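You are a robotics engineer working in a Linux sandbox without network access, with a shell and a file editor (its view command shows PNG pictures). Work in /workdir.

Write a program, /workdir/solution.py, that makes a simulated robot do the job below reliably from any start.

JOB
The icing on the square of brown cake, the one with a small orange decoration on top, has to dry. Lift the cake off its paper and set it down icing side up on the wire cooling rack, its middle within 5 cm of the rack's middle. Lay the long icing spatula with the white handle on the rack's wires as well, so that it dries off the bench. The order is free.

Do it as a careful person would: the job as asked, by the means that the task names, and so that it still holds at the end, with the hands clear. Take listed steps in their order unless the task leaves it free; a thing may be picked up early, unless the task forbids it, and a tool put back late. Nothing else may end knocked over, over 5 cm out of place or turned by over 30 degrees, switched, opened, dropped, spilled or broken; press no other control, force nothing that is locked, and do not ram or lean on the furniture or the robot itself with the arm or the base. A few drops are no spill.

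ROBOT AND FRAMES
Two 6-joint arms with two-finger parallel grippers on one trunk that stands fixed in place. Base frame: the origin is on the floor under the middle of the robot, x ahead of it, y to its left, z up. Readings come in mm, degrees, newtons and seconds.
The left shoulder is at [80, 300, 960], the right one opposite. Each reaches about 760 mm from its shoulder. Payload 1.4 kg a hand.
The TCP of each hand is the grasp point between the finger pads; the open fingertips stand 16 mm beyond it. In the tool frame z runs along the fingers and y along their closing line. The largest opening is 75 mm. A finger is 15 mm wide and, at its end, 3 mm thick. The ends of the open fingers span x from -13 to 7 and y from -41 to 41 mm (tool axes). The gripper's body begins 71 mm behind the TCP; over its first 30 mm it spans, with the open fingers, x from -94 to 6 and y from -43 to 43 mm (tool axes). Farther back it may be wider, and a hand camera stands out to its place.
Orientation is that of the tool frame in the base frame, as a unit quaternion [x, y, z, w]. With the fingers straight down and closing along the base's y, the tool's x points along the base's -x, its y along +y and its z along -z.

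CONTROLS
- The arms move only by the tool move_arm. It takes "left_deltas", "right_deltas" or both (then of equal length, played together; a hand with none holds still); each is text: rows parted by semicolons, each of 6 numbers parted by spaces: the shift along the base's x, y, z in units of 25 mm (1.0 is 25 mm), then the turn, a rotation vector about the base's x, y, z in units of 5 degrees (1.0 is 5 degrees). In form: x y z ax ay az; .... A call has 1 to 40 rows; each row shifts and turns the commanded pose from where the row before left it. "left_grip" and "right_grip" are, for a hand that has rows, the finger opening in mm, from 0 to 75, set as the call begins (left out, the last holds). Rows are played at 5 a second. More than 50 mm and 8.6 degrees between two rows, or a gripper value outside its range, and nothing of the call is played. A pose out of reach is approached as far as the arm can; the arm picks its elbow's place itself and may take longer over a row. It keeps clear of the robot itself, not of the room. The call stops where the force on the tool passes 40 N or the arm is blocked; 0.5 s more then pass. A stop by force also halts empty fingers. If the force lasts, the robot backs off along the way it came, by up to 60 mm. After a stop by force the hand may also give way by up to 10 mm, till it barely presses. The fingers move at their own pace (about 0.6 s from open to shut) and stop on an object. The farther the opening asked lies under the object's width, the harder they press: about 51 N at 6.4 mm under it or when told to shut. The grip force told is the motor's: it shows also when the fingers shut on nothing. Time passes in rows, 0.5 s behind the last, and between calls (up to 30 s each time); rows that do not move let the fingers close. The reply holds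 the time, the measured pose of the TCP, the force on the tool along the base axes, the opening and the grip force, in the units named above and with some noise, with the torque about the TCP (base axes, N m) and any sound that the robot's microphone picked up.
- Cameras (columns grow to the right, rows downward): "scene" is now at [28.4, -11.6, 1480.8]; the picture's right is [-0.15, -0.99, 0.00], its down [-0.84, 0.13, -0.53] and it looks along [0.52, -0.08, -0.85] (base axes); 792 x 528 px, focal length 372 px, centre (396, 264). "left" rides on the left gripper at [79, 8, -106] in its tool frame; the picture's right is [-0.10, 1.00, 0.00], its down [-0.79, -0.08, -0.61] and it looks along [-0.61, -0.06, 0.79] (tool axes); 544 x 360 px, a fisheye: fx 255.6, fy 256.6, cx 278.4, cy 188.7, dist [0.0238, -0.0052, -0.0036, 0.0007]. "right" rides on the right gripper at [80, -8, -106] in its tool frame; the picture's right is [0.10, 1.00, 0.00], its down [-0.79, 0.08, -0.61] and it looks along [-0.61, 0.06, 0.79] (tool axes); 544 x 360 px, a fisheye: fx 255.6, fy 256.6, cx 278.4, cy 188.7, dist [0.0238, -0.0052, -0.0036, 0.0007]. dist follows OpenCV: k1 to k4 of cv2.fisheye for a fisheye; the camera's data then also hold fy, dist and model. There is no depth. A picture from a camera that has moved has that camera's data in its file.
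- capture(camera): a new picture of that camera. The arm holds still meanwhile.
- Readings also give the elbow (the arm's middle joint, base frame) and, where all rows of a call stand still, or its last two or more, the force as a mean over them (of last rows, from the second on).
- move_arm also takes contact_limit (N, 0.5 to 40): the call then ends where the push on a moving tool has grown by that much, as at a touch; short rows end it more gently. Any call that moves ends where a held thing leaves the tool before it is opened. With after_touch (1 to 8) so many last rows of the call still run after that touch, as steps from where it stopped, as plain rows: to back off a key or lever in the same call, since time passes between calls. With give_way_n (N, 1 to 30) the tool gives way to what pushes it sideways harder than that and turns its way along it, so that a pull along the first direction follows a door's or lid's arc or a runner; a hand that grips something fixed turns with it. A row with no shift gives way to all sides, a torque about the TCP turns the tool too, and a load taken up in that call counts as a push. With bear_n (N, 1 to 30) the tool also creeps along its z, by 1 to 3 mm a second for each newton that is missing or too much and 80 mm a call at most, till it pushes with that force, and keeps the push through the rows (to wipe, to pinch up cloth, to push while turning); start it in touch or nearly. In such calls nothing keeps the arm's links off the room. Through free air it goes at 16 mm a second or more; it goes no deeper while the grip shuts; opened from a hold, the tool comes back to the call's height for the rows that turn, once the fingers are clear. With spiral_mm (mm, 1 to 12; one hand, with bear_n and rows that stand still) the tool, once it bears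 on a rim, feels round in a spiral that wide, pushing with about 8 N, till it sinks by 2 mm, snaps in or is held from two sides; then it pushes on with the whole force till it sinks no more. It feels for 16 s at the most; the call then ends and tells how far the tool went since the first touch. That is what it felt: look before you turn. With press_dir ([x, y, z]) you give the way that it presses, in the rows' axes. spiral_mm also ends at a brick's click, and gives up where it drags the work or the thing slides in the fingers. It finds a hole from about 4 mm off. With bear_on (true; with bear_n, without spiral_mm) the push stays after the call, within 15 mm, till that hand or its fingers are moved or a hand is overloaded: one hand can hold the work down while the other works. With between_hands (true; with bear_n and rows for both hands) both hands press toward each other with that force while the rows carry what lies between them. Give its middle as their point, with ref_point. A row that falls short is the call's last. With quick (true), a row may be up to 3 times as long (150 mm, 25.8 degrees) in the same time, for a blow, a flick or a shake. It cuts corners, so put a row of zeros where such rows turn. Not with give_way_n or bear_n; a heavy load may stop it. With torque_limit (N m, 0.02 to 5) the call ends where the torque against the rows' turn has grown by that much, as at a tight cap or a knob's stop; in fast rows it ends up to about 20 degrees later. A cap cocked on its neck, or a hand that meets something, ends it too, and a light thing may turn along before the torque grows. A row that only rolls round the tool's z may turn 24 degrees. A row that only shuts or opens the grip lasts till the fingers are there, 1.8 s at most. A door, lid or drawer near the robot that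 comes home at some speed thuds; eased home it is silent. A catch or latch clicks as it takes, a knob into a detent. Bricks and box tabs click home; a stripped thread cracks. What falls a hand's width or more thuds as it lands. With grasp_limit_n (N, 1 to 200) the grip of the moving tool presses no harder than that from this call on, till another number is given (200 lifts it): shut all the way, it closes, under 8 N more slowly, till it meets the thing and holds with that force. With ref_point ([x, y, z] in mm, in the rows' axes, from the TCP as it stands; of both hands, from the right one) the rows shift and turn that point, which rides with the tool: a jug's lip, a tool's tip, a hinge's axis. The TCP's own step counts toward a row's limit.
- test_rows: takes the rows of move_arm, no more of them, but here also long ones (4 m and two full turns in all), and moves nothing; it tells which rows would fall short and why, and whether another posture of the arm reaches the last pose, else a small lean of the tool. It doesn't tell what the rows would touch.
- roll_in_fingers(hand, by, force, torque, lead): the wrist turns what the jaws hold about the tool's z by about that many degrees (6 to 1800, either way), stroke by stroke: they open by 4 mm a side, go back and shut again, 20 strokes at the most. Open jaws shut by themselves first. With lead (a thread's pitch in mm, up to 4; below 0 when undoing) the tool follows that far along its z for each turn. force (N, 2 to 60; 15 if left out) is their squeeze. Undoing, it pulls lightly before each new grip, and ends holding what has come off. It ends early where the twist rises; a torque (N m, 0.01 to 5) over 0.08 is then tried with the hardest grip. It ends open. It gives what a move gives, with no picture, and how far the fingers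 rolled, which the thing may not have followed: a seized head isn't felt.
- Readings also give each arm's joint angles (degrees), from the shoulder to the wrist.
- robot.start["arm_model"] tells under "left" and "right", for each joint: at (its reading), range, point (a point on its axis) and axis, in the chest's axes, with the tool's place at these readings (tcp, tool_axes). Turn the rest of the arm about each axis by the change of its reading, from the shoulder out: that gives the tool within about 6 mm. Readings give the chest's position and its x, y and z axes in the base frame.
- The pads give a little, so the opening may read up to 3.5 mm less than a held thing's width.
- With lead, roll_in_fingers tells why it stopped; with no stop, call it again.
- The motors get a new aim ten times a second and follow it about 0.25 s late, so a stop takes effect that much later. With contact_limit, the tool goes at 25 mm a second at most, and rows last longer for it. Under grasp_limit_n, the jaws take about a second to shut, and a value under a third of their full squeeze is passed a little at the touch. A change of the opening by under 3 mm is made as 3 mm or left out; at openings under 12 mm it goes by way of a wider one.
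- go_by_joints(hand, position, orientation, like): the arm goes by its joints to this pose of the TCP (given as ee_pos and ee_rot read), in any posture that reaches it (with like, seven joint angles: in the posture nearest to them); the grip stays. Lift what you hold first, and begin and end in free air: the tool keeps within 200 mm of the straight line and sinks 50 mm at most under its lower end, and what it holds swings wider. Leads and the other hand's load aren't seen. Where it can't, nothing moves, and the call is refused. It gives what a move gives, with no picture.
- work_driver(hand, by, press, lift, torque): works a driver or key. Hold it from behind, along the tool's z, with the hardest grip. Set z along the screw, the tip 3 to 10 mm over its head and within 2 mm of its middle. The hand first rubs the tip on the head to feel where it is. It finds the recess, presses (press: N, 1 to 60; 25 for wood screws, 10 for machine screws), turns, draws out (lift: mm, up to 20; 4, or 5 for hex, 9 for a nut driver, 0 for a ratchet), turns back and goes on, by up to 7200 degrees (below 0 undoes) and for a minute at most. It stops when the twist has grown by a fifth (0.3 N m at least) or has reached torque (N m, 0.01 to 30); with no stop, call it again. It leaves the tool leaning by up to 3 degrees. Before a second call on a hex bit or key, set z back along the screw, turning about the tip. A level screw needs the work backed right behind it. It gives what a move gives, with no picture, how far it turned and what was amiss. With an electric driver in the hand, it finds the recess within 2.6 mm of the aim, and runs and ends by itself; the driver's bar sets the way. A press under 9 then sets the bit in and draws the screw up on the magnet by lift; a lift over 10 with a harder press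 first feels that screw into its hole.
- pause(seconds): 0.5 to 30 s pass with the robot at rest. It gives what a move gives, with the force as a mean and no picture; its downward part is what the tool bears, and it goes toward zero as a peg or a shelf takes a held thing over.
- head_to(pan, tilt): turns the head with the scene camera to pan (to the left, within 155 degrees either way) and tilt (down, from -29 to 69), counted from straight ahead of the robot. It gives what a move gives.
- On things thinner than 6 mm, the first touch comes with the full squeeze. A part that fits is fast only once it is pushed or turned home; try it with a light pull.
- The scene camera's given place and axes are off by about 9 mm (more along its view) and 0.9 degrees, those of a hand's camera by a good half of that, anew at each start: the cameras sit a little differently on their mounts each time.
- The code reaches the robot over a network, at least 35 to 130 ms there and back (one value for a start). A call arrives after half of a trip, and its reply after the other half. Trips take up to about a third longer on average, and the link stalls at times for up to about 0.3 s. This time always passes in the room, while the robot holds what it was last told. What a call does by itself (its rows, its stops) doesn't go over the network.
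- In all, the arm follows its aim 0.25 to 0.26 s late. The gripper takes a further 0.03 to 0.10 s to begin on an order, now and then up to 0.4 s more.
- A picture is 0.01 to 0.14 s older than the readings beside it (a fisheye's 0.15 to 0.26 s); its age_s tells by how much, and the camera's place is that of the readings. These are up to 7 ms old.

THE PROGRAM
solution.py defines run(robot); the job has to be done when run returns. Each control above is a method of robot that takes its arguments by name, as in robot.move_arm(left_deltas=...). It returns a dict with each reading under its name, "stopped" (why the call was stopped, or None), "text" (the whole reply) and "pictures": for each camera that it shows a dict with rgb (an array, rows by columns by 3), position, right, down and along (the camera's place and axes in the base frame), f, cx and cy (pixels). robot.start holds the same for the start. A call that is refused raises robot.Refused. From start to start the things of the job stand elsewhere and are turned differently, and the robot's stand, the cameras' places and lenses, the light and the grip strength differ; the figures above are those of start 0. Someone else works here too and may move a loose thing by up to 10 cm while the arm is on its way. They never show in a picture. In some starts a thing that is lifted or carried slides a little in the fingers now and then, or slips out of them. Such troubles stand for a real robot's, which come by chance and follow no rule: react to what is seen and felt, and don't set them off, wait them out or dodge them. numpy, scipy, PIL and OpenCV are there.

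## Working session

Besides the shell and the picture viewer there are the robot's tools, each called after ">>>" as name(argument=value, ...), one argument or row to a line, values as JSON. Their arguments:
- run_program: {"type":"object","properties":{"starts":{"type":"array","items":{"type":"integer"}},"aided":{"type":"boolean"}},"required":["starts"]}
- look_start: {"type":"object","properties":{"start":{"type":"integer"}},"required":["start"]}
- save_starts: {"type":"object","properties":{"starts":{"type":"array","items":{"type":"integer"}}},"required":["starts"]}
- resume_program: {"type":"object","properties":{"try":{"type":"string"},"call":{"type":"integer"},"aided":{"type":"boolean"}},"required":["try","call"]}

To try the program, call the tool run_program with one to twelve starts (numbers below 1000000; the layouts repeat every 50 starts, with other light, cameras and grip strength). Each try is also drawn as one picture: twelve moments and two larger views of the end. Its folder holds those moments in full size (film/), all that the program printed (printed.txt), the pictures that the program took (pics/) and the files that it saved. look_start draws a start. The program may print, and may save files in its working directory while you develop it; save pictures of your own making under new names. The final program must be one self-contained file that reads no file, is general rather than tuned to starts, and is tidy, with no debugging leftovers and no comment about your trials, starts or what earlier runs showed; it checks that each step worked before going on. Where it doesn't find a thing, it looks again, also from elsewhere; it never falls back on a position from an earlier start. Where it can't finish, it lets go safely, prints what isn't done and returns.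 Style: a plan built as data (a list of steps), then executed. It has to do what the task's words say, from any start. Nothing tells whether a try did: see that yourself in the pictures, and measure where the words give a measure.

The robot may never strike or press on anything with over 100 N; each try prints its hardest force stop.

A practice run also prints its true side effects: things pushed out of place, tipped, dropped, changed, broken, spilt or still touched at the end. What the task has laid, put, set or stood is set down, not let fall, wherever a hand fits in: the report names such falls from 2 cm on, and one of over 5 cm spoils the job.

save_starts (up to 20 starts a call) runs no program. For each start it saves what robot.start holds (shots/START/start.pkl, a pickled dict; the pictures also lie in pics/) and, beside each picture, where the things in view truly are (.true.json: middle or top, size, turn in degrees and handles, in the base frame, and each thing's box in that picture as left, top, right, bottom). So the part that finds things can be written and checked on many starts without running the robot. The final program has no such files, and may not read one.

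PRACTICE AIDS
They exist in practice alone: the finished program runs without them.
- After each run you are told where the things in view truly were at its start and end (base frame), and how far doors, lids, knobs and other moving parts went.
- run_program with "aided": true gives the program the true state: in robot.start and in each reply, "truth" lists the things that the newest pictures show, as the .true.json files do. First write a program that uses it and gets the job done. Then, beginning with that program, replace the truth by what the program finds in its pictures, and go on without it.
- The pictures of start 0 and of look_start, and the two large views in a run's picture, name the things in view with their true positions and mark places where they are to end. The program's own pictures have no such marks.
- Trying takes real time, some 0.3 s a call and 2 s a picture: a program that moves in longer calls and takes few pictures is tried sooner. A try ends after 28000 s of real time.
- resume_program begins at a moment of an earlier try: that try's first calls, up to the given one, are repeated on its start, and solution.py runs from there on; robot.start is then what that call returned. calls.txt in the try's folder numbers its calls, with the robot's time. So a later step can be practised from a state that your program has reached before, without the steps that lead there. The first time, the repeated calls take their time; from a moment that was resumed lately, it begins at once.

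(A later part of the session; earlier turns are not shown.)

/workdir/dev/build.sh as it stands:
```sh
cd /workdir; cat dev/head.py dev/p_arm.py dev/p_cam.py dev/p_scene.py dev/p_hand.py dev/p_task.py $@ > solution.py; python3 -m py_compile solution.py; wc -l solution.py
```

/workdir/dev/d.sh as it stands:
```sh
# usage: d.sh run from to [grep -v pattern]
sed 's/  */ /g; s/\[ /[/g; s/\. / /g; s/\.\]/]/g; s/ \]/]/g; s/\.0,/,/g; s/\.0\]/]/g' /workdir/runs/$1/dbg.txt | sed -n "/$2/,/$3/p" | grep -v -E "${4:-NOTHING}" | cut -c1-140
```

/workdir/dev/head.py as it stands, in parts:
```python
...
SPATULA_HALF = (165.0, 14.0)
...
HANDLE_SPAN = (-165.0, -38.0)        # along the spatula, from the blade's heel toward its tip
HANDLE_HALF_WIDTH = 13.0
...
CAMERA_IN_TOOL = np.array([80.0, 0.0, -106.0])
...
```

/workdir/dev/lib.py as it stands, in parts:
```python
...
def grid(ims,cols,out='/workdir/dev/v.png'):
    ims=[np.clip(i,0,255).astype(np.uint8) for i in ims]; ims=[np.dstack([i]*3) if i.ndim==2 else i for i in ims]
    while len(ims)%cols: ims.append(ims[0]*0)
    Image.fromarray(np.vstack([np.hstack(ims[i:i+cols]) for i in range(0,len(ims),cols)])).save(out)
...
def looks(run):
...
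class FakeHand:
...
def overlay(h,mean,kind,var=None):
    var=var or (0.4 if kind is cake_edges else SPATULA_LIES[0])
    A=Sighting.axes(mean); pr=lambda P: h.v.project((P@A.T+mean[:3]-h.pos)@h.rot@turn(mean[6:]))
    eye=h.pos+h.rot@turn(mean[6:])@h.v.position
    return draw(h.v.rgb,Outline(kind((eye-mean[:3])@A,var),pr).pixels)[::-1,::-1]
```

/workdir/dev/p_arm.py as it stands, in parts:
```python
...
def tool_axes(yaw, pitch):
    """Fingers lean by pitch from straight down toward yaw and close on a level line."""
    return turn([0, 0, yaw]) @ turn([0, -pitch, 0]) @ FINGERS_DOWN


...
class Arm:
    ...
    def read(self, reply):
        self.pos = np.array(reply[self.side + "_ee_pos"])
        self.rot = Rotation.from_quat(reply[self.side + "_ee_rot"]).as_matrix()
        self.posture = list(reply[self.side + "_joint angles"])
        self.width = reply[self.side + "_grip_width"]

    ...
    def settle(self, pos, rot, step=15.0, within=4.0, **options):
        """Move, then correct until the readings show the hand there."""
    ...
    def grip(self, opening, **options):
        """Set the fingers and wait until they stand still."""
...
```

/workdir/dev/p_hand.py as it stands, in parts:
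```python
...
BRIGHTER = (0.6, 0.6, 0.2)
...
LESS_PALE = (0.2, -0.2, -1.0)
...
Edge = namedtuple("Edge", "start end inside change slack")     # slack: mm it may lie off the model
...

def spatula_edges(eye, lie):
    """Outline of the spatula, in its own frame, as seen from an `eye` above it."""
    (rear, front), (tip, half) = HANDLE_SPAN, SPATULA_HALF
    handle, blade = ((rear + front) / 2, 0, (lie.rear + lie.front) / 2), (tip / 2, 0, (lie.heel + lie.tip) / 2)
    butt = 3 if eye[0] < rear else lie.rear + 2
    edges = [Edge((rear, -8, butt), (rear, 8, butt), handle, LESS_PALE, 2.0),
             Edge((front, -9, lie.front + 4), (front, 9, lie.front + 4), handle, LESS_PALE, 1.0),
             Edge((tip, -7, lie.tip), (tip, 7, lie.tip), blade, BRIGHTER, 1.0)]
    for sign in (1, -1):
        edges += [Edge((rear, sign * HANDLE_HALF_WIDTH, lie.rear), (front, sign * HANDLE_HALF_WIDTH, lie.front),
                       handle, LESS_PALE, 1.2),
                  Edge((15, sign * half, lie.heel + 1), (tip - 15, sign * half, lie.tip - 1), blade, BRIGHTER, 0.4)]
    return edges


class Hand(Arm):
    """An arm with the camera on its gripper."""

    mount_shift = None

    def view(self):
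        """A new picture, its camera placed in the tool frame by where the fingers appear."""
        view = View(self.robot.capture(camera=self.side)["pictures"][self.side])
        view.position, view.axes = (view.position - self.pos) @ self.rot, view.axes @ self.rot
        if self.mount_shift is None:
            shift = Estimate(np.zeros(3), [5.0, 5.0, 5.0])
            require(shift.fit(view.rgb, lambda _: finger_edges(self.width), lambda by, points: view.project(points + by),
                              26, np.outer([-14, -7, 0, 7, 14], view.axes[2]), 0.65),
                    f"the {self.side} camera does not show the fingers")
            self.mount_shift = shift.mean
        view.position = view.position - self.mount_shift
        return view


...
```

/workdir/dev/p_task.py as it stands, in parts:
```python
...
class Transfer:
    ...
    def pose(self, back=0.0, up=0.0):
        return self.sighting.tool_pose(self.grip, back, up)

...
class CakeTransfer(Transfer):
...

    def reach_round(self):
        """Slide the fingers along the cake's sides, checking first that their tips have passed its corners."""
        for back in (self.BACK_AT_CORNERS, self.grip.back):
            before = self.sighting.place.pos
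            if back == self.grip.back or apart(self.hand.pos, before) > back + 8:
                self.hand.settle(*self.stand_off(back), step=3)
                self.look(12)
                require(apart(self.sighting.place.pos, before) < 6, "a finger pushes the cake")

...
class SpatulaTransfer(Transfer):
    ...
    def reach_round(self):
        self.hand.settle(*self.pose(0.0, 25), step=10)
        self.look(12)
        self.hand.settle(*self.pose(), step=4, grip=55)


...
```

```bash
cd /workdir; sh dev/d.sh 022_start29 ^LET_GO ^ZZZ ' mv | rack | cake ' | cut -c1-150 | head -40; ls runs/022_start29/pics | grep right.png | head -12; cat dev/t31.py; cat dev/lib.py
```

```text
LET_GO call 32 {'cake': [661, 46, 943], 'tula': [610, -274, 915], 'rack': [650, 34, 909]}
 grip (np.float64(75.0),) 75.0
SURVEY call 36 {'cake': [661, 46, 942], 'tula': [610, -274, 915], 'rack': [650, 34, 909]}
 spat [613 -266.5 900] 25 s0.93
CHOOSE_HAND call 41 {'cake': [661, 46, 942], 'tula': [610, -274, 915], 'rack': [650, 34, 909]}
 way right Grip(at=array([-54 , 0 , 22.5]), yaw=0, pitch=51, back=0.0) ['[703.2 -66.4 918] 394 s1.00', '[686.4 -41.5 918] 394 s1.00']
MEASURE call 41 
 look 44 0.98 [609.9 -277.1 894.3 0 -0 24.3 -0.4 0.9 -0.4] rel [-132.1 6.8 135.5] [610, -274, 915]
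 spat [613 -266.5 900] 25 s0.94
 look 47 0.91 [607.9 -273.6 897.5 0 -0.1 25.5 -1.3 0.8 -1] rel [-65.7 -2.4 88] [610, -274, 915]
 look 49 0.85 [608.8 -272.7 897 0 -0.1 25.7 -1.3 0.9 -1.4] rel [-56.2 -0.4 67.9] [610, -274, 915]
 learn [613 -266.5 900] [608.8 -272.7 900] [-1 -1.1 -7.6 -0.3 0.4 -0.2]
 spat [606 -272 900] 25 s0.89
CHOOSE_WAY call 50 {'cake': [661, 46, 942], 'tula': [610, -274, 915], 'rack': [650, 34, 909]}
 way right Grip(at=array([-54 , 0 , 22.5]), yaw=0, pitch=51, back=0.0) ['[713.1 -63.5 918] 394 s1.00', '[696.3 -38.6 918] 394 s1.00']
REACH_ROUND call 50 
 look 52 0.53 [608.8 -272.7 897 0 -0.1 25.7 -1.3 0.9 -1.4] rel [-56.1 0.8 46.3] [610, -274, 915]
FAILED
GIVE_UP call 52 {'cake': [661, 46, 942], 'tula': [610, -274, 915], 'rack': [650, 34, 909]}
 grip (np.float64(75.0),) 75.0
SURVEY call 57 {'cake': [661, 46, 942], 'tula': [610, -274, 915], 'rack': [650, 34, 909]}
 spat [611.5 -270.5 900] 25 s0.94
CHOOSE_HAND call 61 {'cake': [661, 46, 942], 'tula': [610, -274, 915], 'rack': [650, 34, 909]}
 way right Grip(at=array([-54 , 0 , 22.5]), yaw=0, pitch=51, back=0.0) ['[713.1 -63.5 918] 394 s1.00', '[696.3 -38.6 918] 394 s1.00']
MEASURE call 61 
 look 64 0.97 [608.2 -276.5 895.5 0 -0 24.3 -0.4 0.9 -0.2] rel [-134 2.6 136.1] [610, -274, 915]
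 spat [610 -270.5 900] 25 s0.94
 look 67 0.89 [608.1 -273.8 897.3 0 -0.1 25 -1 0.8 -0.6] rel [-65.7 -1.7 88.6] [610, -274, 915]
 look 69 0.85 [608.7 -273 896.7 0 -0.1 25 -1 0.9 -1] rel [-55.7 0.1 65.8] [610, -274, 915]
 learn [610 -270.5 900] [608.7 -273 900] [-0.8 -1 -8.9 -0.3 0.3 -0.2]
 spat [604.5 -273.5 900] 25 s0.84
CHOOSE_WAY call 70 {'cake': [661, 46, 942], 'tula': [610, -274, 915], 'rack': [650, 34, 909]}
 way right Grip(at=array([-54 , 0 , 22.5]), yaw=0, pitch=51, back=0.0) ['[713.1 -65 918] 394 s1.00', '[696.3 -40.1 918] 394 s1.00']
REACH_ROUND call 70 
 look 72 0.50 [608.7 -273 896.7 0 -0.1 25 -1 0.9 -1] rel [-54.9 1.1 45.8] [610, -274, 915]
FAILED
GIVE_UP call 72 {'cake': [661, 46, 942], 'tula': [610, -274, 915], 'rack': [650, 34, 909]}
 grip (np.float64(75.0),) 75.0
SURVEY call 77 {'cake': [661, 46, 942], 'tula': [610, -274, 915], 'rack': [650, 34, 909]}
 spat [610 -272 900] 25 s0.94
000_right.png
056_right.png
059_right.png
061_right.png
064_right.png
079_right.png
082_right.png
084_right.png
087_right.png
101_right.png
104_right.png
106_right.png
exec(open('dev/lib.py').read())
rng=np.random.default_rng(0); res={}
for r in sorted(glob.glob(f'runs/{sys.argv[1]}')):
    prev=-9; psh=0
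    for f,n,sh,mean,kind in looks(r):
        h=FakeHand(f); first=n-prev>9; prev=n; span=60 if first else 16
        onrack='15' in r[-2:] and n>50 and kind is cake_edges
        if first: s=Sighting(h,Place(mean[:3]+rng.normal(size=3)*[12,12,7],mean[5]+rng.normal()*2),kind,SPATULA_LIES[0] if kind is spatula_edges else 4. if onrack else .4)
        elif psh<0: s.mean[:2]+=(h.pos-s.hand.pos)[:2]; s.loosen([5,2,0,0,0,3,0,0,0])
        s.hand=h; psh=sh
        key=(kind.__name__,first,onrack); R=res.setdefault(key,[[],[],[]])
        if not first:
            c=copy(s); c.mean=s.mean+np.r_[rng.uniform(40,100)*heading(rng.uniform(0,360)),0,0,0,0,0,0]; c.look(h.v,span)
            if apart(c.mean,mean)>15: R[1].append(c.share)
        ok=s.look(h.v,span); R[0].append(s.share); d=(s.mean-mean)[:3]@s.axes(mean); R[2].append(abs(d))
        if not ok: print(r[5:],n,kind.__name__[:4],ok,round(s.share,2),d.round())
for k,(a,b,c) in res.items(): print(k,'true',np.percentile(a,[0,5,50]),'false',b and np.percentile(b,[50,90,97,100]),len(a),np.mean(c,0))
import glob,pickle,json,sys,time
from PIL import Image
for f in ('head','p_arm','p_cam','p_scene','p_hand','p_task'):
    try: src=open(f'/workdir/dev/{f}.py').read()
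    except FileNotFoundError: continue
    exec(compile(src,f'/workdir/dev/{f}.py','exec'))
np.set_printoptions(precision=2, suppress=True, linewidth=200)
def logs(pat='00[56]'):
    for f in sorted(glob.glob(f'/workdir/runs/{pat}_start*/log.pkl')):
        D=pickle.load(open(f,'rb')); T={}
        for e in D['log']:
            for t in e['truth'] or []:
                if 'centre' in t: T[t['name']]=t
        yield f.split('/')[-2],{e['tag']:e for e in D['log']},T,D
def shots():
    for s in range(50):
        try: d=pickle.load(open(f'/workdir/shots/{s}/start.pkl','rb'))
        except FileNotFoundError: continue
        T={}
        for c in ('scene','left','right'):
            for t in json.load(open(f'/workdir/shots/{s}/pics/000_{c}.true.json'))['things']:
                if 'centre' in t: T[t['name']]=t
        yield s,d,T
def grid(ims,cols,out='/workdir/dev/v.png'):
    ims=[np.clip(i,0,255).astype(np.uint8) for i in ims]; ims=[np.dstack([i]*3) if i.ndim==2 else i for i in ims]
    while len(ims)%cols: ims.append(ims[0]*0)
    Image.fromarray(np.vstack([np.hstack(ims[i:i+cols]) for i in range(0,len(ims),cols)])).save(out)
def loadpic(path):
    c=json.load(open(path[:-4]+'.json')); c['rgb']=np.array(Image.open(path).convert('RGB')); return c
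def cam_in_tool(s,side):
    d=pickle.load(open(f'/workdir/shots/{s}/start.pkl','rb')); v=View(d['pictures'][side])
    pos=np.array(d[side+'_ee_pos']); rot=Rotation.from_quat(d[side+'_ee_rot']).as_matrix()
    return (v.position-pos)@rot, v.axes@rot
def toolview(path):
    s=int(path.split('_start')[1].split('/')[0]); side='left' if 'left' in path else 'right'
    p,a=cam_in_tool(s,side); v=View(loadpic(path))
    U,_,Vt=np.linalg.svd(v.axes.T@a); rot=U@Vt; pos=v.position-rot@p
    v.position,v.axes=p,a
    return v,pos,rot
def draw(rgb,px,col=(0,255,0),z=2):
    im=cv2.resize(np.clip(rgb,0,255).astype(np.uint8),None,fx=z,fy=z,interpolation=cv2.INTER_CUBIC) if rgb.shape[1]<600 else rgb
    for p in px: cv2.circle(im,(int((p[0]+.5)*z),int((p[1]+.5)*z)),1,col,-1)
    return im
import re
def looks(run):
    pics=sorted(f for f in glob.glob(run+'/pics/*.png') if 'scene' not in f and '/000_' not in f)
    L=[]; kind=None
    for l in open(run+'/dbg.txt'):
        if l.startswith('   way'): kind=spatula_edges if 'at=array([-' in l.replace(' ','') else cake_edges
        if l.startswith('   grip (4') and L: L[-1]=L[-1][:1]+(-1,)+L[-1][2:]
        m=re.match(r'\s+look (\d+) ([\d.]+) \[(.*?)\]',l)
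        if m: L.append((int(m[1]),float(m[2]),np.array(m[3].split(),float),kind))
    return [(f,*l) for f,l in zip(pics,L)] if len(pics)==len(L) else []
class FakeHand:
    def __init__(s,f):
        s.v,s.pos,s.rot=toolview(f); key=f.split('/pics')[0]+f[-8:]
        if key not in FakeHand.m:
            e=Estimate(np.zeros(3),[5,5,5.]); e.fit(s.v.rgb,lambda _:finger_edges(75),lambda p,P:s.v.project(P+p),26,np.outer([-14,-7,0,7,14],s.v.axes[2]),0)
            FakeHand.m[key]=e.mean
            if e.share<.85: print('fingers',f,e.share)
        s.v.position=s.v.position-FakeHand.m[key]
    m={}
    def view(s): return s.v

def overlay(h,mean,kind,var=None):
    var=var or (0.4 if kind is cake_edges else SPATULA_LIES[0])
    A=Sighting.axes(mean); pr=lambda P: h.v.project((P@A.T+mean[:3]-h.pos)@h.rot@turn(mean[6:]))
    eye=h.pos+h.rot@turn(mean[6:])@h.v.position
    return draw(h.v.rgb,Outline(kind((eye-mean[:3])@A,var),pr).pixels)[::-1,::-1]
```

```bash
cd /workdir; cat > dev/t32.py <<'E'
exec(open('dev/lib.py').read())
L=[l for l in looks('runs/'+sys.argv[1]) if int(sys.argv[2])<=l[1]<=int(sys.argv[3])]
grid([cv2.resize(np.ascontiguousarray(overlay(FakeHand(f),mean,kind)),None,fx=.7,fy=.7,interpolation=cv2.INTER_AREA) for f,n,sh,mean,kind in L],2)
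E
python3 dev/t32.py 022_start29 44 52
```

```text
(no output)
```

View /workdir/dev/v.png

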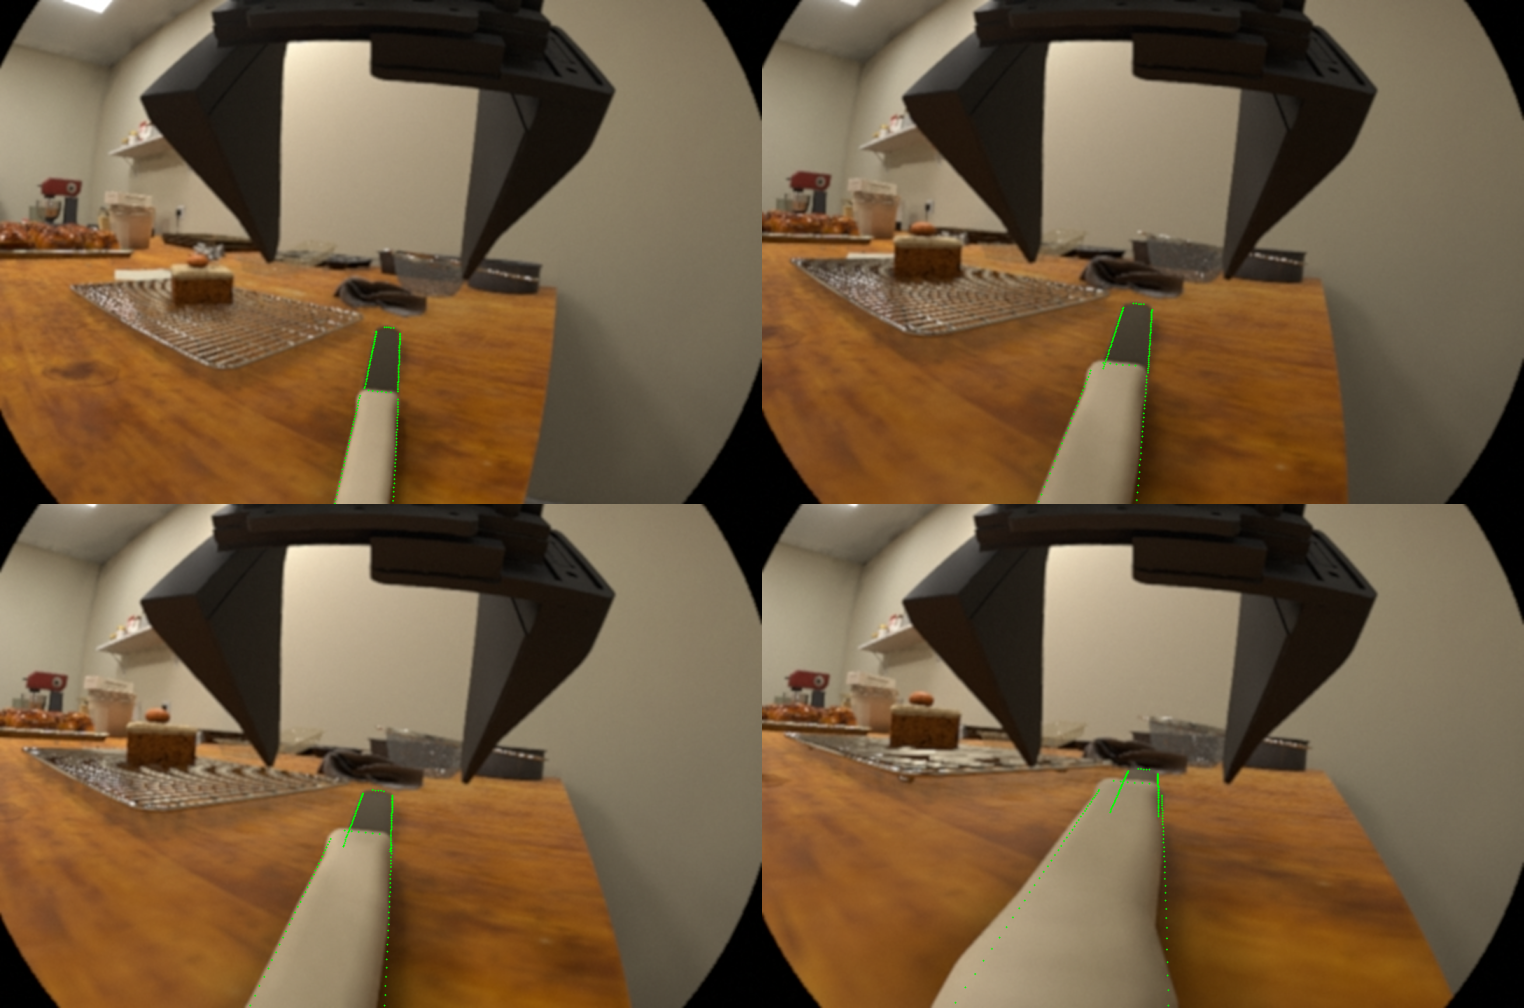

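```bash
cd /workdir; python3 dev/t31.py '022*' | tail -14; python3 - <<'E'
p='dev/p_hand.py'; s=open(p).read()
old=s[s.index("def spatula_edges"):s.index("class Hand(Arm)")]
new='''def spatula_edges(eye, lie):
    """Outline of the spatula, in its own frame, as seen from an `eye` above it."""
    (rear, front), (tip, half) = HANDLE_SPAN, SPATULA_HALF
    handle, blade = ((rear + front) / 2, 0, (lie.rear + lie.front) / 2), (tip / 2, 0, (lie.heel + lie.tip) / 2)
    butt, top = 3 if eye[0] < rear else lie.rear + 2, lie.front + 4
    edges = [Edge((rear, -8, butt), (rear, 8, butt), handle, LESS_PALE, 2.0),
             Edge((front, -9, top), (front, 9, top), handle, LESS_PALE, 1.0),
             Edge((tip, -7, lie.tip), (tip, 7, lie.tip), blade, BRIGHTER, 1.0)]
    side = np.linspace((15, half, lie.heel + 1), (tip - 15, half, lie.tip - 1), 10)
    if eye[0] < front:                   # the handle hides the nearer part of the blade
        slopes = (side[:-2, 2] - eye[2]) / (side[:-2, 0] - eye[0])
        side = side[np.sum(slopes < (top - eye[2]) / (front - eye[0])):]
    for sign in (1, -1):
        edges += [Edge((rear, sign * HANDLE_HALF_WIDTH, lie.rear), (front, sign * HANDLE_HALF_WIDTH, lie.front),
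                       handle, LESS_PALE, 1.2),
                  Edge(side[0] * (1, sign, 1), side[-1] * (1, sign, 1), blade, BRIGHTER, 0.4)]
    return edges


'''
s=s.replace(old,new); open(p,'w').write(s)
p='dev/p_task.py'; s=open(p).read()
s=s.replace('''    def reach_round(self):
        self.hand.settle(*self.pose(0.0, 25), step=10)
''','''    def reach_round(self):
        """Look once more, while the camera still sees over the handle, and come down on it."""
        camera_over = (tool_axes(0, self.grip.pitch) @ CAMERA_IN_TOOL)[2]
        self.hand.settle(*self.pose(0.0, max(25, 50 - camera_over)), step=10)
''')
open(p,'w').write(s)
E
echo ---; python3 dev/t31.py '022*' | tail -14;  sh dev/build.sh dev/x_dbg.py; sh dev/d.sh 017_start14 ^GIVE_UP ^ZZZ ' mv | rack | cake ' | cut -c1-150 | head -40
```

```text
022_start27 35 cake False 0.5 [26. -2. -1.]
022_start28 29 cake False 0.41 [20. -1. -2.]
022_start29 52 spat False 0.53 [ 0. -0.  1.]
022_start29 72 spat False 0.5 [ 0. -0.  0.]
022_start29 92 spat False 0.5 [0. 0. 1.]
022_start29 112 spat False 0.5 [0. 1. 0.]
022_start29 132 spat False 0.54 [-0.  0.  0.]
022_start29 152 spat False 0.53 [0. 0. 1.]
022_start29 172 spat False 0.52 [-0.  0.  0.]
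022_start8 37 cake False 0.54 [40.  2.  2.]
('cake_edges', True, False) true [0.98 0.98 1.  ] false [] 12 [2.01 2.12 2.31]
('cake_edges', False, False) true [0.33 0.52 0.96] false [0.31 0.48 0.53 0.69] 95 [3.73 1.01 0.93]
('spatula_edges', True, False) true [0.92 0.93 0.99] false [] 18 [1.26 1.59 1.16]
('spatula_edges', False, False) true [0.5  0.51 0.91] false [0.16 0.48 0.53 0.61] 53 [0.42 0.27 0.35]
---
022_start0 31 cake False 0.5 [23. -1. -1.]
022_start24 37 cake False 0.33 [18. -2.  0.]
022_start25 35 cake False 0.56 [20. -1. -0.]
fingers runs/022_start25/pics/074_right.png 0.8116915153721334
022_start27 35 cake False 0.5 [26. -2. -1.]
022_start28 29 cake False 0.41 [20. -1. -2.]
022_start8 37 cake False 0.54 [40.  2.  2.]
('cake_edges', True, False) true [0.98 0.98 1.  ] false [] 12 [2.01 2.12 2.31]
('cake_edges', False, False) true [0.33 0.52 0.96] false [0.31 0.48 0.53 0.69] 95 [3.73 1.01 0.93]
('spatula_edges', True, False) true [0.91 0.93 0.99] false [] 18 [1.44 1.59 1.19]
('spatula_edges', False, False) true [0.78 0.79 0.97] false [0.15 0.46 0.52 0.57] 53 [0.93 0.33 0.33]
1166 solution.py
GIVE_UP call 79 {'cake': [687, 107, 942], 'tula': [680, -87, 915]}
 grip (np.float64(45.0),) 44.4
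SURVEY call 84 {'cake': [687, 107, 942], 'tula': [680, -87, 915]}
 spat [679 -85.5 900] 15 s0.98
CHOOSE_HAND call 88 {'cake': [687, 107, 942], 'tula': [680, -87, 915]}
 way right Grip(at=array([-54 , 0 , 22.5]), yaw=0, pitch=51, back=0.0) ['[695.7 -10.2 918] 11 s1.00', '[689.9 19.3 918] 11 s1.00']
MEASURE call 88 
 look 91 0.88 [651.3 -98.7 885.9 0 -0.1 15.4 0.6 4.3 -0.6] rel [-109.8 5.3 143.5] [680, -87, 915]
 look 91 0.98 [681.9 -87.3 888.4 -0 -0 15.1 -0.4 1 0.4] rel [-142.5 1.7 140.9] [680, -87, 915]
 spat [682 -84 900] 15 s0.89
 look 96 0.79 [650.8 -96.3 886.4 0.1 -0.1 16.4 0.1 4.7 -1.5] rel [-64.9 0.2 89.4] [680, -87, 915]
 look 96 0.93 [682.7 -87 893.6 -0 -0 15.2 -0.6 -0.7 0.3] rel [-98.3 -1.9 82] [680, -87, 915]
 look 98 0.59 [651.3 -95.6 890.2 0.1 -0.3 17.2 0.1 4.7 -2.9] rel [-21 -0.8 71.5] [680, -87, 915]
 look 98 0.94 [684.7 -84.8 893.8 -0 -0 15.7 -0.8 -0.8 -0] rel [-56.3 -2.9 67.8] [680, -87, 915]
 spat [686 -84 900] 15 s0.70
CHOOSE_WAY call 99 {'cake': [687, 107, 942], 'tula': [680, -87, 915]}
 way right Grip(at=array([-54., 0., 18]), yaw=0, pitch=51, back=0.0) ['[695.7 -10.2 918] 11 s1.00', '[689.9 19.3 918] 11 s1.00']
REACH_ROUND call 99 
 look 101 0.62 [684.7 -84.8 893.8 -0 -0 15.7 -0.8 -0.8 -0] rel [-54.7 -0.4 43.5] [680, -87, 915]
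FAILED
GIVE_UP call 101 {'cake': [687, 107, 942], 'tula': [680, -87, 915]}
 grip (np.float64(74.5),) 74.5
SURVEY call 106 {'cake': [687, 107, 942], 'tula': [680, -87, 915]}
 spat [679 -85.5 900] 15 s0.98
CHOOSE_HAND call 110 {'cake': [687, 107, 942], 'tula': [680, -87, 915]}
 way right Grip(at=array([-54 , 0 , 22.5]), yaw=0, pitch=51, back=0.0) ['[695.7 -10.2 918] 11 s1.00', '[689.9 19.3 918] 11 s1.00']
MEASURE call 110 
 look 113 0.90 [652.4 -100.5 885.4 0 -0.1 15.4 0.5 4.5 -0.7] rel [-110.3 7.9 146.4] [680, -87, 915]
 look 113 0.98 [683.7 -89.2 888.6 -0 -0 15.1 -0.3 0.8 0.3] rel [-143.6 4.6 143.2] [680, -87, 915]
 spat [682 -84 900] 15 s0.89
 look 116 0.75 [651.8 -98.4 885.4 0.1 -0.1 16.3 0.1 4.7 -1.5] rel [-65.6 -0.8 91.2] [680, -87, 915]
 look 116 0.93 [683.9 -89.6 893.1 -0 0 14.9 -0.5 -0.8 0.2] rel [-99 -2.8 83.3] [680, -87, 915]
 look 118 0.58 [650.2 -96 889.3 0.1 -0.2 17.7 -0.3 4.8 -3.1] rel [-19.7 -1.1 72.6] [680, -87, 915]
 look 118 0.95 [684.6 -85 893.7 0 -0 16.2 -1.2 -0.7 -0.5] rel [-55.9 -2.7 68.2] [680, -87, 915]
 spat [686 -84 900] 15 s0.73
CHOOSE_WAY call 119 {'cake': [687, 107, 942], 'tula': [680, -87, 915]}
 way right Grip(at=array([-54., 0., 18]), yaw=0, pitch=51, back=0.0) ['[695.7 -10.2 918] 11 s1.00', '[689.9 19.3 918] 11 s1.00']
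REACH_ROUND call 119 
 look 121 0.64 [682.4 -83.8 896.2 0 -0.1 16.3 -0.8 -0.1 -0.1] rel [-52.8 -1.6 41.4] [680, -87, 915]
TAKE call 122 {'cake': [687, 107, 942], 'tula': [680, -87, 915]}
```

>>> run_program(
  starts=[29,31,32,33,34,51,52,53,54,57,59,60],
  aided=true,
)

```text
start 29: the program ran to its end; ended at 159 s after 72 calls; force stops 0; side effects: none; picture: runs/023_start29/film.png
truly, at the start (base frame, mm): pumpkin cake middle [723.0, 353.0, 925.0]; cooling rack top [650.0, 34.0, 918.0], turned -86.0 degrees; icing spatula middle [610.0, -274.0, 915.0], turned 25.0 degrees; paper square middle [732.0, 371.0, 901.0], its own corners [[684.0, 458.0, 900.0], [640.0, 339.0, 900.0], [787.0, 278.0, 900.0], [790.0, 418.0, 905.0]], 100% lying open
truly, at the end (base frame, mm): pumpkin cake middle [664.0, 42.0, 942.0]; cooling rack top [650.0, 34.0, 918.0], turned -86.0 degrees; icing spatula middle [702.0, -41.0, 933.0], turned 33.0 degrees; cinnamon roll middle [452.0, 739.0, 929.0]; icing crumb middle [636.0, 551.0, 901.0], turned -10.0 degrees
done: the cake stands icing side up on the middle of the rack
done: the spatula lies on the rack's wires

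start 31: the program ran to its end; ended at 151 s after 78 calls; force stops 0; side effects: none; picture: runs/023_start31/film.png
truly, at the start (base frame, mm): pumpkin cake middle [773.0, 403.0, 925.0]; cooling rack top [667.0, 81.0, 918.0], turned -114.0 degrees; icing spatula middle [583.0, -228.0, 915.0], turned -8.0 degrees; cooling rack middle [667.0, 81.0, 909.0], turned -114.0 degrees
truly, at the end (base frame, mm): pumpkin cake middle [672.0, 93.0, 942.0]; icing spatula middle [674.0, 2.0, 933.0], turned 12.0 degrees; cinnamon roll middle [502.0, 789.0, 929.0]
done: the cake stands icing side up on the middle of the rack
done: the spatula lies on the rack's wires

start 32: the program ran to its end; ended at 118 s after 68 calls; force stops 0; side effects: none; picture: runs/023_start32/film.png
truly, at the start (base frame, mm): pumpkin cake middle [723.0, 353.0, 925.0]; cooling rack top [502.0, 96.0, 918.0], turned 16.0 degrees; icing spatula middle [559.0, -263.0, 915.0], turned -26.0 degrees; cooling rack middle [502.0, 96.0, 909.0], turned 16.0 degrees; paper square middle [732.0, 371.0, 901.0], its own corners [[684.0, 458.0, 900.0], [640.0, 339.0, 900.0], [787.0, 278.0, 900.0], [790.0, 418.0, 905.0]], 100% lying open
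truly, at the end (base frame, mm): pumpkin cake middle [503.0, 99.0, 942.0]; icing spatula middle [529.0, 17.0, 933.0], turned 10.0 degrees; cinnamon roll middle [452.0, 739.0, 929.0]
done: the cake stands icing side up on the middle of the rack
done: the spatula lies on the rack's wires

start 33: the program ran to its end; ended at 159 s after 89 calls; force stops 0; side effects: none; picture: runs/023_start33/film.png
truly, at the start (base frame, mm): pumpkin cake middle [773.0, 303.0, 925.0]; cooling rack top [572.0, -88.0, 918.0], turned -2.0 degrees; icing spatula middle [632.0, -378.0, 915.0], turned -15.0 degrees; cooling rack middle [572.0, -88.0, 909.0], turned -2.0 degrees; flour sack middle [455.0, 490.0, 553.0], turned -90.0 degrees; cinnamon roll middle [502.0, 689.0, 929.0]
truly, at the end (base frame, mm): pumpkin cake middle [573.0, -90.0, 942.0]; cooling rack top [572.0, -88.0, 918.0], turned -2.0 degrees; icing spatula middle [578.0, -175.0, 933.0], turned -7.0 degrees; cinnamon roll middle [502.0, 689.0, 929.0]
done: the cake stands icing side up on the middle of the rack
done: the spatula lies on the rack's wires

start 34: the program ran to its end; ended at 153 s after 70 calls; force stops 0; side effects: none; picture: runs/023_start34/film.png
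truly, at the start (base frame, mm): pumpkin cake middle [773.0, 303.0, 925.0]; cooling rack top [666.0, -102.0, 918.0], turned -171.0 degrees; icing spatula middle [665.0, -316.0, 915.0], turned 3.0 degrees; flour sack middle [455.0, 490.0, 553.0], turned -90.0 degrees; cooling rack middle [666.0, -102.0, 909.0], turned -171.0 degrees; cinnamon roll middle [502.0, 689.0, 929.0]
truly, at the end (base frame, mm): pumpkin cake middle [659.0, -87.0, 942.0]; cooling rack top [666.0, -102.0, 918.0], turned -171.0 degrees; icing spatula middle [682.0, -187.0, 933.0], turned 4.0 degrees; cinnamon roll middle [502.0, 689.0, 929.0]
done: the cake stands icing side up on the middle of the rack
done: the spatula lies on the rack's wires

start 51: the program ran to its end; ended at 169 s after 80 calls; force stops 0; side effects: none; picture: runs/023_start51/film.png
truly, at the start (base frame, mm): pumpkin cake middle [773.0, 303.0, 925.0]; cooling rack top [605.0, -112.0, 918.0], turned -168.0 degrees; icing spatula middle [657.0, -327.0, 915.0], turned -2.0 degrees; cooling rack middle [605.0, -112.0, 909.0], turned -168.0 degrees; flour sack middle [455.0, 490.0, 553.0], turned -90.0 degrees; cinnamon roll middle [502.0, 689.0, 929.0]
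truly, at the end (base frame, mm): pumpkin cake middle [613.0, -122.0, 942.0]; cooling rack top [605.0, -112.0, 918.0], turned -168.0 degrees; icing spatula middle [634.0, -213.0, 933.0], turned 11.0 degrees; cinnamon roll middle [502.0, 689.0, 929.0]
done: the cake stands icing side up on the middle of the rack
done: the spatula lies on the rack's wires

start 52: the program ran to its end; ended at 164 s after 85 calls; force stops 0; side effects: none; picture: runs/023_start52/film.png
truly, at the start (base frame, mm): pumpkin cake middle [773.0, 353.0, 925.0]; cooling rack top [608.0, 91.0, 918.0], turned -171.0 degrees; icing spatula middle [511.0, -319.0, 915.0], turned -39.0 degrees; cooling rack middle [608.0, 91.0, 909.0], turned -171.0 degrees; flour sack middle [455.0, 540.0, 553.0], turned -90.0 degrees
truly, at the end (base frame, mm): pumpkin cake middle [606.0, 90.0, 942.0]; icing spatula middle [626.0, 1.0, 933.0], turned 4.0 degrees; cinnamon roll middle [502.0, 739.0, 929.0]
done: the cake stands icing side up on the middle of the rack
done: the spatula lies on the rack's wires

start 53: the program ran to its end; ended at 146 s after 80 calls; force stops 0; side effects: none; picture: runs/023_start53/film.png
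truly, at the start (base frame, mm): pumpkin cake middle [773.0, 303.0, 925.0]; cooling rack top [566.0, 18.0, 918.0], turned 178.0 degrees; icing spatula middle [588.0, -313.0, 915.0], turned -31.0 degrees; cooling rack middle [566.0, 18.0, 909.0], turned 178.0 degrees; flour sack middle [455.0, 490.0, 553.0], turned -90.0 degrees; cinnamon roll middle [502.0, 689.0, 929.0]
truly, at the end (base frame, mm): pumpkin cake middle [575.0, 24.0, 942.0]; icing spatula middle [568.0, -60.0, 933.0], turned -8.0 degrees; cinnamon roll middle [502.0, 689.0, 929.0]
done: the cake stands icing side up on the middle of the rack
done: the spatula lies on the rack's wires

start 54: the program ran to its end; ended at 138 s after 70 calls; force stops 0; side effects: none; picture: runs/023_start54/film.png
truly, at the start (base frame, mm): pumpkin cake middle [773.0, 303.0, 925.0]; cooling rack top [576.0, 32.0, 918.0], turned -171.0 degrees; icing spatula middle [602.0, -289.0, 915.0], turned -42.0 degrees; cooling rack middle [576.0, 32.0, 909.0], turned -171.0 degrees; flour sack middle [455.0, 490.0, 553.0], turned -90.0 degrees; cinnamon roll middle [502.0, 689.0, 929.0]
truly, at the end (base frame, mm): pumpkin cake middle [596.0, 38.0, 942.0]; cooling rack top [576.0, 32.0, 918.0], turned -171.0 degrees; icing spatula middle [596.0, -55.0, 933.0], turned 3.0 degrees; cinnamon roll middle [502.0, 689.0, 929.0]
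done: the cake stands icing side up on the middle of the rack
done: the spatula lies on the rack's wires

start 57: the program ran to its end; ended at 150 s after 73 calls; force stops 0; side effects: none; picture: runs/023_start57/film.png
truly, at the start (base frame, mm): pumpkin cake middle [723.0, 353.0, 925.0]; cooling rack top [621.0, 52.0, 918.0], turned 19.0 degrees; icing spatula middle [675.0, -257.0, 915.0], turned -38.0 degrees; cooling rack middle [621.0, 52.0, 909.0], turned 19.0 degrees; paper square middle [732.0, 371.0, 901.0], its own corners [[684.0, 458.0, 900.0], [640.0, 339.0, 900.0], [787.0, 278.0, 900.0], [790.0, 418.0, 905.0]], 100% lying open
truly, at the end (base frame, mm): pumpkin cake middle [636.0, 66.0, 942.0]; cooling rack top [621.0, 52.0, 918.0], turned 20.0 degrees; icing spatula middle [661.0, -16.0, 933.0], turned 13.0 degrees; icing crumb middle [636.0, 551.0, 901.0], turned -10.0 degrees
done: the cake stands icing side up on the middle of the rack
done: the spatula lies on the rack's wires

start 59: the program ran to its end; ended at 168 s after 83 calls; force stops 0; side effects: none; picture: runs/023_start59/film.png
truly, at the start (base frame, mm): pumpkin cake middle [773.0, 303.0, 925.0]; cooling rack top [580.0, 30.0, 918.0], turned 0.0 degrees; icing spatula middle [675.0, -153.0, 915.0], turned 6.0 degrees; cooling rack middle [580.0, 30.0, 909.0], turned 0.0 degrees; flour sack middle [455.0, 490.0, 553.0], turned -90.0 degrees; cinnamon roll middle [502.0, 689.0, 929.0]
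truly, at the end (base frame, mm): pumpkin cake middle [585.0, 33.0, 942.0]; icing spatula middle [594.0, -53.0, 933.0], turned 1.0 degrees; cinnamon roll middle [502.0, 689.0, 929.0]
done: the cake stands icing side up on the middle of the rack
done: the spatula lies on the rack's wires

start 60: the program ran to its end; ended at 179 s after 95 calls; force stops 0; side effects: none; picture: runs/023_start60/film.png
truly, at the start (base frame, mm): pumpkin cake middle [773.0, 303.0, 925.0]; cooling rack top [650.0, -12.0, 918.0], turned 15.0 degrees; icing spatula middle [523.0, -325.0, 915.0], turned 2.0 degrees; flour sack middle [455.0, 490.0, 553.0], turned -90.0 degrees; cooling rack middle [650.0, -12.0, 909.0], turned 15.0 degrees; icing crumb middle [686.0, 501.0, 901.0], turned -10.0 degrees; cinnamon roll middle [502.0, 689.0, 929.0]
truly, at the end (base frame, mm): pumpkin cake middle [660.0, -8.0, 942.0]; cooling rack top [650.0, -12.0, 918.0], turned 16.0 degrees; icing spatula middle [684.0, -101.0, 933.0], turned 10.0 degrees; cinnamon roll middle [502.0, 689.0, 929.0]
done: the cake stands icing side up on the middle of the rack
done: the spatula lies on the rack's wires
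```

>>> run_program(
  starts=[61,62,63,64,65,66,68,69,70,71,72,73],
  aided=true,
)

```text
start 61: the program ran to its end; ended at 170 s after 84 calls; force stops 0; side effects: none; picture: runs/024_start61/film.png
truly, at the start (base frame, mm): pumpkin cake middle [773.0, 353.0, 925.0]; cooling rack top [580.0, -25.0, 918.0], turned -168.0 degrees; icing spatula middle [679.0, -306.0, 915.0], turned -31.0 degrees; cooling rack middle [580.0, -25.0, 909.0], turned -168.0 degrees; flour sack middle [455.0, 540.0, 553.0], turned -90.0 degrees
truly, at the end (base frame, mm): pumpkin cake middle [576.0, -25.0, 942.0]; cooling rack top [580.0, -25.0, 918.0], turned -168.0 degrees; icing spatula middle [595.0, -112.0, 933.0], turned 12.0 degrees; cinnamon roll middle [502.0, 739.0, 929.0]
done: the cake stands icing side up on the middle of the rack
done: the spatula lies on the rack's wires

start 62: the program ran to its end; ended at 169 s after 87 calls; force stops 0; side effects: none; picture: runs/024_start62/film.png
truly, at the start (base frame, mm): pumpkin cake middle [773.0, 303.0, 925.0]; cooling rack top [601.0, -95.0, 918.0], turned 119.0 degrees; icing spatula middle [703.0, -386.0, 915.0], turned 3.0 degrees; cooling rack middle [601.0, -95.0, 909.0], turned 119.0 degrees; flour sack middle [455.0, 490.0, 553.0], turned -90.0 degrees; cinnamon roll middle [502.0, 689.0, 929.0]
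truly, at the end (base frame, mm): pumpkin cake middle [604.0, -94.0, 942.0]; cooling rack top [601.0, -95.0, 918.0], turned 119.0 degrees; icing spatula middle [525.0, -145.0, 933.0], turned -55.0 degrees; cinnamon roll middle [502.0, 689.0, 929.0]
done: the cake stands icing side up on the middle of the rack
done: the spatula lies on the rack's wires

start 63: the program ran to its end; ended at 187 s after 114 calls; force stops 0; side effects: none; picture: runs/024_start63/film.png
truly, at the start (base frame, mm): pumpkin cake middle [773.0, 253.0, 925.0]; cooling rack top [528.0, -100.0, 918.0], turned -178.0 degrees; icing spatula middle [608.0, -339.0, 915.0], turned 5.0 degrees; cooling rack middle [528.0, -100.0, 909.0], turned -178.0 degrees; flour sack middle [455.0, 440.0, 553.0], turned -90.0 degrees; cinnamon roll middle [502.0, 639.0, 929.0]
truly, at the end (base frame, mm): pumpkin cake middle [534.0, -98.0, 942.0]; cooling rack top [528.0, -100.0, 918.0], turned -178.0 degrees; icing spatula middle [552.0, -188.0, 933.0], turned 3.0 degrees; cinnamon roll middle [502.0, 639.0, 929.0]; cinnamon roll middle [505.0, 783.0, 929.0]
lift: stopped in row 7 (right hand): the held thing left the tool; the commanded pose is now the measured one
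done: the cake stands icing side up on the middle of the rack
done: the spatula lies on the rack's wires

start 64: the program ran to its end; ended at 177 s after 96 calls; force stops 0; side effects: none; picture: runs/024_start64/film.png
truly, at the start (base frame, mm): pumpkin cake middle [773.0, 353.0, 925.0]; cooling rack top [687.0, 109.0, 918.0], turned 11.0 degrees; icing spatula middle [679.0, -295.0, 915.0], turned 17.0 degrees; cooling rack middle [687.0, 109.0, 909.0], turned 11.0 degrees; flour sack middle [455.0, 540.0, 553.0], turned -90.0 degrees
truly, at the end (base frame, mm): pumpkin cake middle [692.0, 107.0, 942.0]; icing spatula middle [697.0, 19.0, 933.0], turned 11.0 degrees; cinnamon roll middle [502.0, 739.0, 929.0]
done: the cake stands icing side up on the middle of the rack
done: the spatula lies on the rack's wires

start 65: the program ran to its end; ended at 239 s after 124 calls; force stops 0; side effects: none; picture: runs/024_start65/film.png
truly, at the start (base frame, mm): pumpkin cake middle [773.0, 203.0, 925.0]; cooling rack top [663.0, -167.0, 918.0], turned 165.0 degrees; icing spatula middle [570.0, -402.0, 915.0], turned -3.0 degrees; cinnamon roll middle [502.0, 589.0, 929.0]; flour sack middle [455.0, 390.0, 553.0], turned -90.0 degrees; cooling rack middle [663.0, -167.0, 909.0], turned 165.0 degrees
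truly, at the end (base frame, mm): pumpkin cake middle [671.0, -161.0, 942.0]; cooling rack top [663.0, -167.0, 918.0], turned 165.0 degrees; icing spatula middle [641.0, -248.0, 933.0], turned -14.0 degrees; cinnamon roll middle [502.0, 589.0, 929.0]; cinnamon roll middle [505.0, 733.0, 929.0]
done: the cake stands icing side up on the middle of the rack
done: the spatula lies on the rack's wires

start 66: the program ran to its end; ended at 187 s after 98 calls; force stops 0; side effects: none; picture: runs/024_start66/film.png
truly, at the start (base frame, mm): pumpkin cake middle [723.0, 353.0, 925.0]; cooling rack top [578.0, 15.0, 918.0], turned -90.0 degrees; icing spatula middle [606.0, -258.0, 915.0], turned -7.0 degrees; cooling rack middle [578.0, 15.0, 909.0], turned -90.0 degrees
truly, at the end (base frame, mm): pumpkin cake middle [599.0, 14.0, 942.0]; cooling rack top [578.0, 15.0, 918.0], turned -90.0 degrees; icing spatula middle [612.0, -110.0, 933.0], turned -34.0 degrees; cinnamon roll middle [452.0, 739.0, 929.0]; icing crumb middle [636.0, 551.0, 901.0], turned -10.0 degrees
lift: stopped in row 11 (right hand): the held thing left the tool; the commanded pose is now the measured one
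done: the cake stands icing side up on the middle of the rack
done: the spatula lies on the rack's wires

start 68: the program ran to its end; ended at 154 s after 81 calls; force stops 0; side effects: none; picture: runs/024_start68/film.png
truly, at the start (base frame, mm): pumpkin cake middle [773.0, 303.0, 925.0]; cooling rack top [622.0, 0.0, 918.0], turned 150.0 degrees; icing spatula middle [600.0, -303.0, 915.0], turned 2.0 degrees; flour sack middle [455.0, 490.0, 553.0], turned -90.0 degrees; cooling rack middle [622.0, 0.0, 909.0], turned 150.0 degrees; cinnamon roll middle [502.0, 689.0, 929.0]
truly, at the end (base frame, mm): pumpkin cake middle [627.0, 2.0, 942.0]; icing spatula middle [581.0, -81.0, 933.0], turned -29.0 degrees; cinnamon roll middle [502.0, 689.0, 929.0]
done: the cake stands icing side up on the middle of the rack
done: the spatula lies on the rack's wires

start 69: the program ran to its end; ended at 165 s after 88 calls; force stops 0; side effects: none; picture: runs/024_start69/film.png
truly, at the start (base frame, mm): pumpkin cake middle [773.0, 303.0, 925.0]; cooling rack top [627.0, -11.0, 918.0], turned 5.0 degrees; icing spatula middle [619.0, -330.0, 915.0], turned -10.0 degrees; flour sack middle [455.0, 490.0, 553.0], turned -90.0 degrees; cooling rack middle [627.0, -11.0, 909.0], turned 5.0 degrees; cinnamon roll middle [502.0, 689.0, 929.0]
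truly, at the end (base frame, mm): pumpkin cake middle [622.0, -13.0, 942.0]; cooling rack top [627.0, -11.0, 918.0], turned 5.0 degrees; icing spatula middle [646.0, -99.0, 933.0], turned 0.0 degrees; cinnamon roll middle [502.0, 689.0, 929.0]
done: the cake stands icing side up on the middle of the rack
done: the spatula lies on the rack's wires

start 70: the program ran to its end; ended at 144 s after 75 calls; force stops 0; side effects: none; picture: runs/024_start70/film.png
truly, at the start (base frame, mm): pumpkin cake middle [773.0, 353.0, 925.0]; cooling rack top [656.0, 60.0, 918.0], turned -161.0 degrees; icing spatula middle [604.0, -271.0, 915.0], turned -43.0 degrees; cooling rack middle [656.0, 60.0, 909.0], turned -161.0 degrees; flour sack middle [455.0, 540.0, 553.0], turned -90.0 degrees
truly, at the end (base frame, mm): pumpkin cake middle [668.0, 58.0, 942.0]; cooling rack top [656.0, 60.0, 918.0], turned -161.0 degrees; icing spatula middle [695.0, -34.0, 933.0], turned 14.0 degrees; cinnamon roll middle [502.0, 739.0, 929.0]
done: the cake stands icing side up on the middle of the rack
done: the spatula lies on the rack's wires

start 71: the program ran to its end; ended at 262 s after 119 calls; force stops 0; side effects: none; picture: runs/024_start71/film.png
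truly, at the start (base frame, mm): pumpkin cake middle [773.0, 353.0, 925.0]; cooling rack top [617.0, 84.0, 918.0], turned -17.0 degrees; icing spatula middle [695.0, -302.0, 915.0], turned -42.0 degrees; cooling rack middle [617.0, 84.0, 909.0], turned -17.0 degrees; flour sack middle [455.0, 540.0, 553.0], turned -90.0 degrees
truly, at the end (base frame, mm): pumpkin cake middle [622.0, 84.0, 942.0]; icing spatula middle [609.0, 1.0, 933.0], turned -19.0 degrees; cinnamon roll middle [502.0, 739.0, 929.0]
carry: stopped in row 10 (right hand): the held thing left the tool; the commanded pose is now the measured one
done: the cake stands icing side up on the middle of the rack
done: the spatula lies on the rack's wires

start 72: the program ran to its end; ended at 187 s after 98 calls; force stops 0; side effects: none; picture: runs/024_start72/film.png
truly, at the start (base frame, mm): pumpkin cake middle [773.0, 303.0, 925.0]; cooling rack top [596.0, -16.0, 918.0], turned -93.0 degrees; icing spatula middle [599.0, -329.0, 915.0], turned 3.0 degrees; cooling rack middle [596.0, -16.0, 909.0], turned -93.0 degrees; flour sack middle [455.0, 490.0, 553.0], turned -90.0 degrees; cinnamon roll middle [502.0, 689.0, 929.0]
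truly, at the end (base frame, mm): pumpkin cake middle [604.0, -19.0, 942.0]; cooling rack top [596.0, -16.0, 918.0], turned -93.0 degrees; icing spatula middle [609.0, -143.0, 933.0], turned -39.0 degrees; cinnamon roll middle [502.0, 689.0, 929.0]
lift: stopped in row 11 (right hand): the held thing left the tool; the commanded pose is now the measured one
done: the cake stands icing side up on the middle of the rack
done: the spatula lies on the rack's wires

start 73: the program ran to its end; ended at 177 s after 111 calls; force stops 0; side effects: none; picture: runs/024_start73/film.png
truly, at the start (base frame, mm): pumpkin cake middle [773.0, 303.0, 925.0]; cooling rack top [527.0, 30.0, 918.0], turned 0.0 degrees; icing spatula middle [505.0, -206.0, 915.0], turned 17.0 degrees; cooling rack middle [527.0, 30.0, 909.0], turned 0.0 degrees; flour sack middle [455.0, 490.0, 553.0], turned -90.0 degrees; cinnamon roll middle [502.0, 689.0, 929.0]
truly, at the end (base frame, mm): pumpkin cake middle [530.0, 30.0, 942.0]; icing spatula middle [538.0, -60.0, 933.0], turned -8.0 degrees; cinnamon roll middle [502.0, 689.0, 929.0]
carry: stopped in row 4 (right hand): the held thing left the tool; the commanded pose is now the measured one
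done: the cake stands icing side up on the middle of the rack
done: the spatula lies on the rack's wires
```

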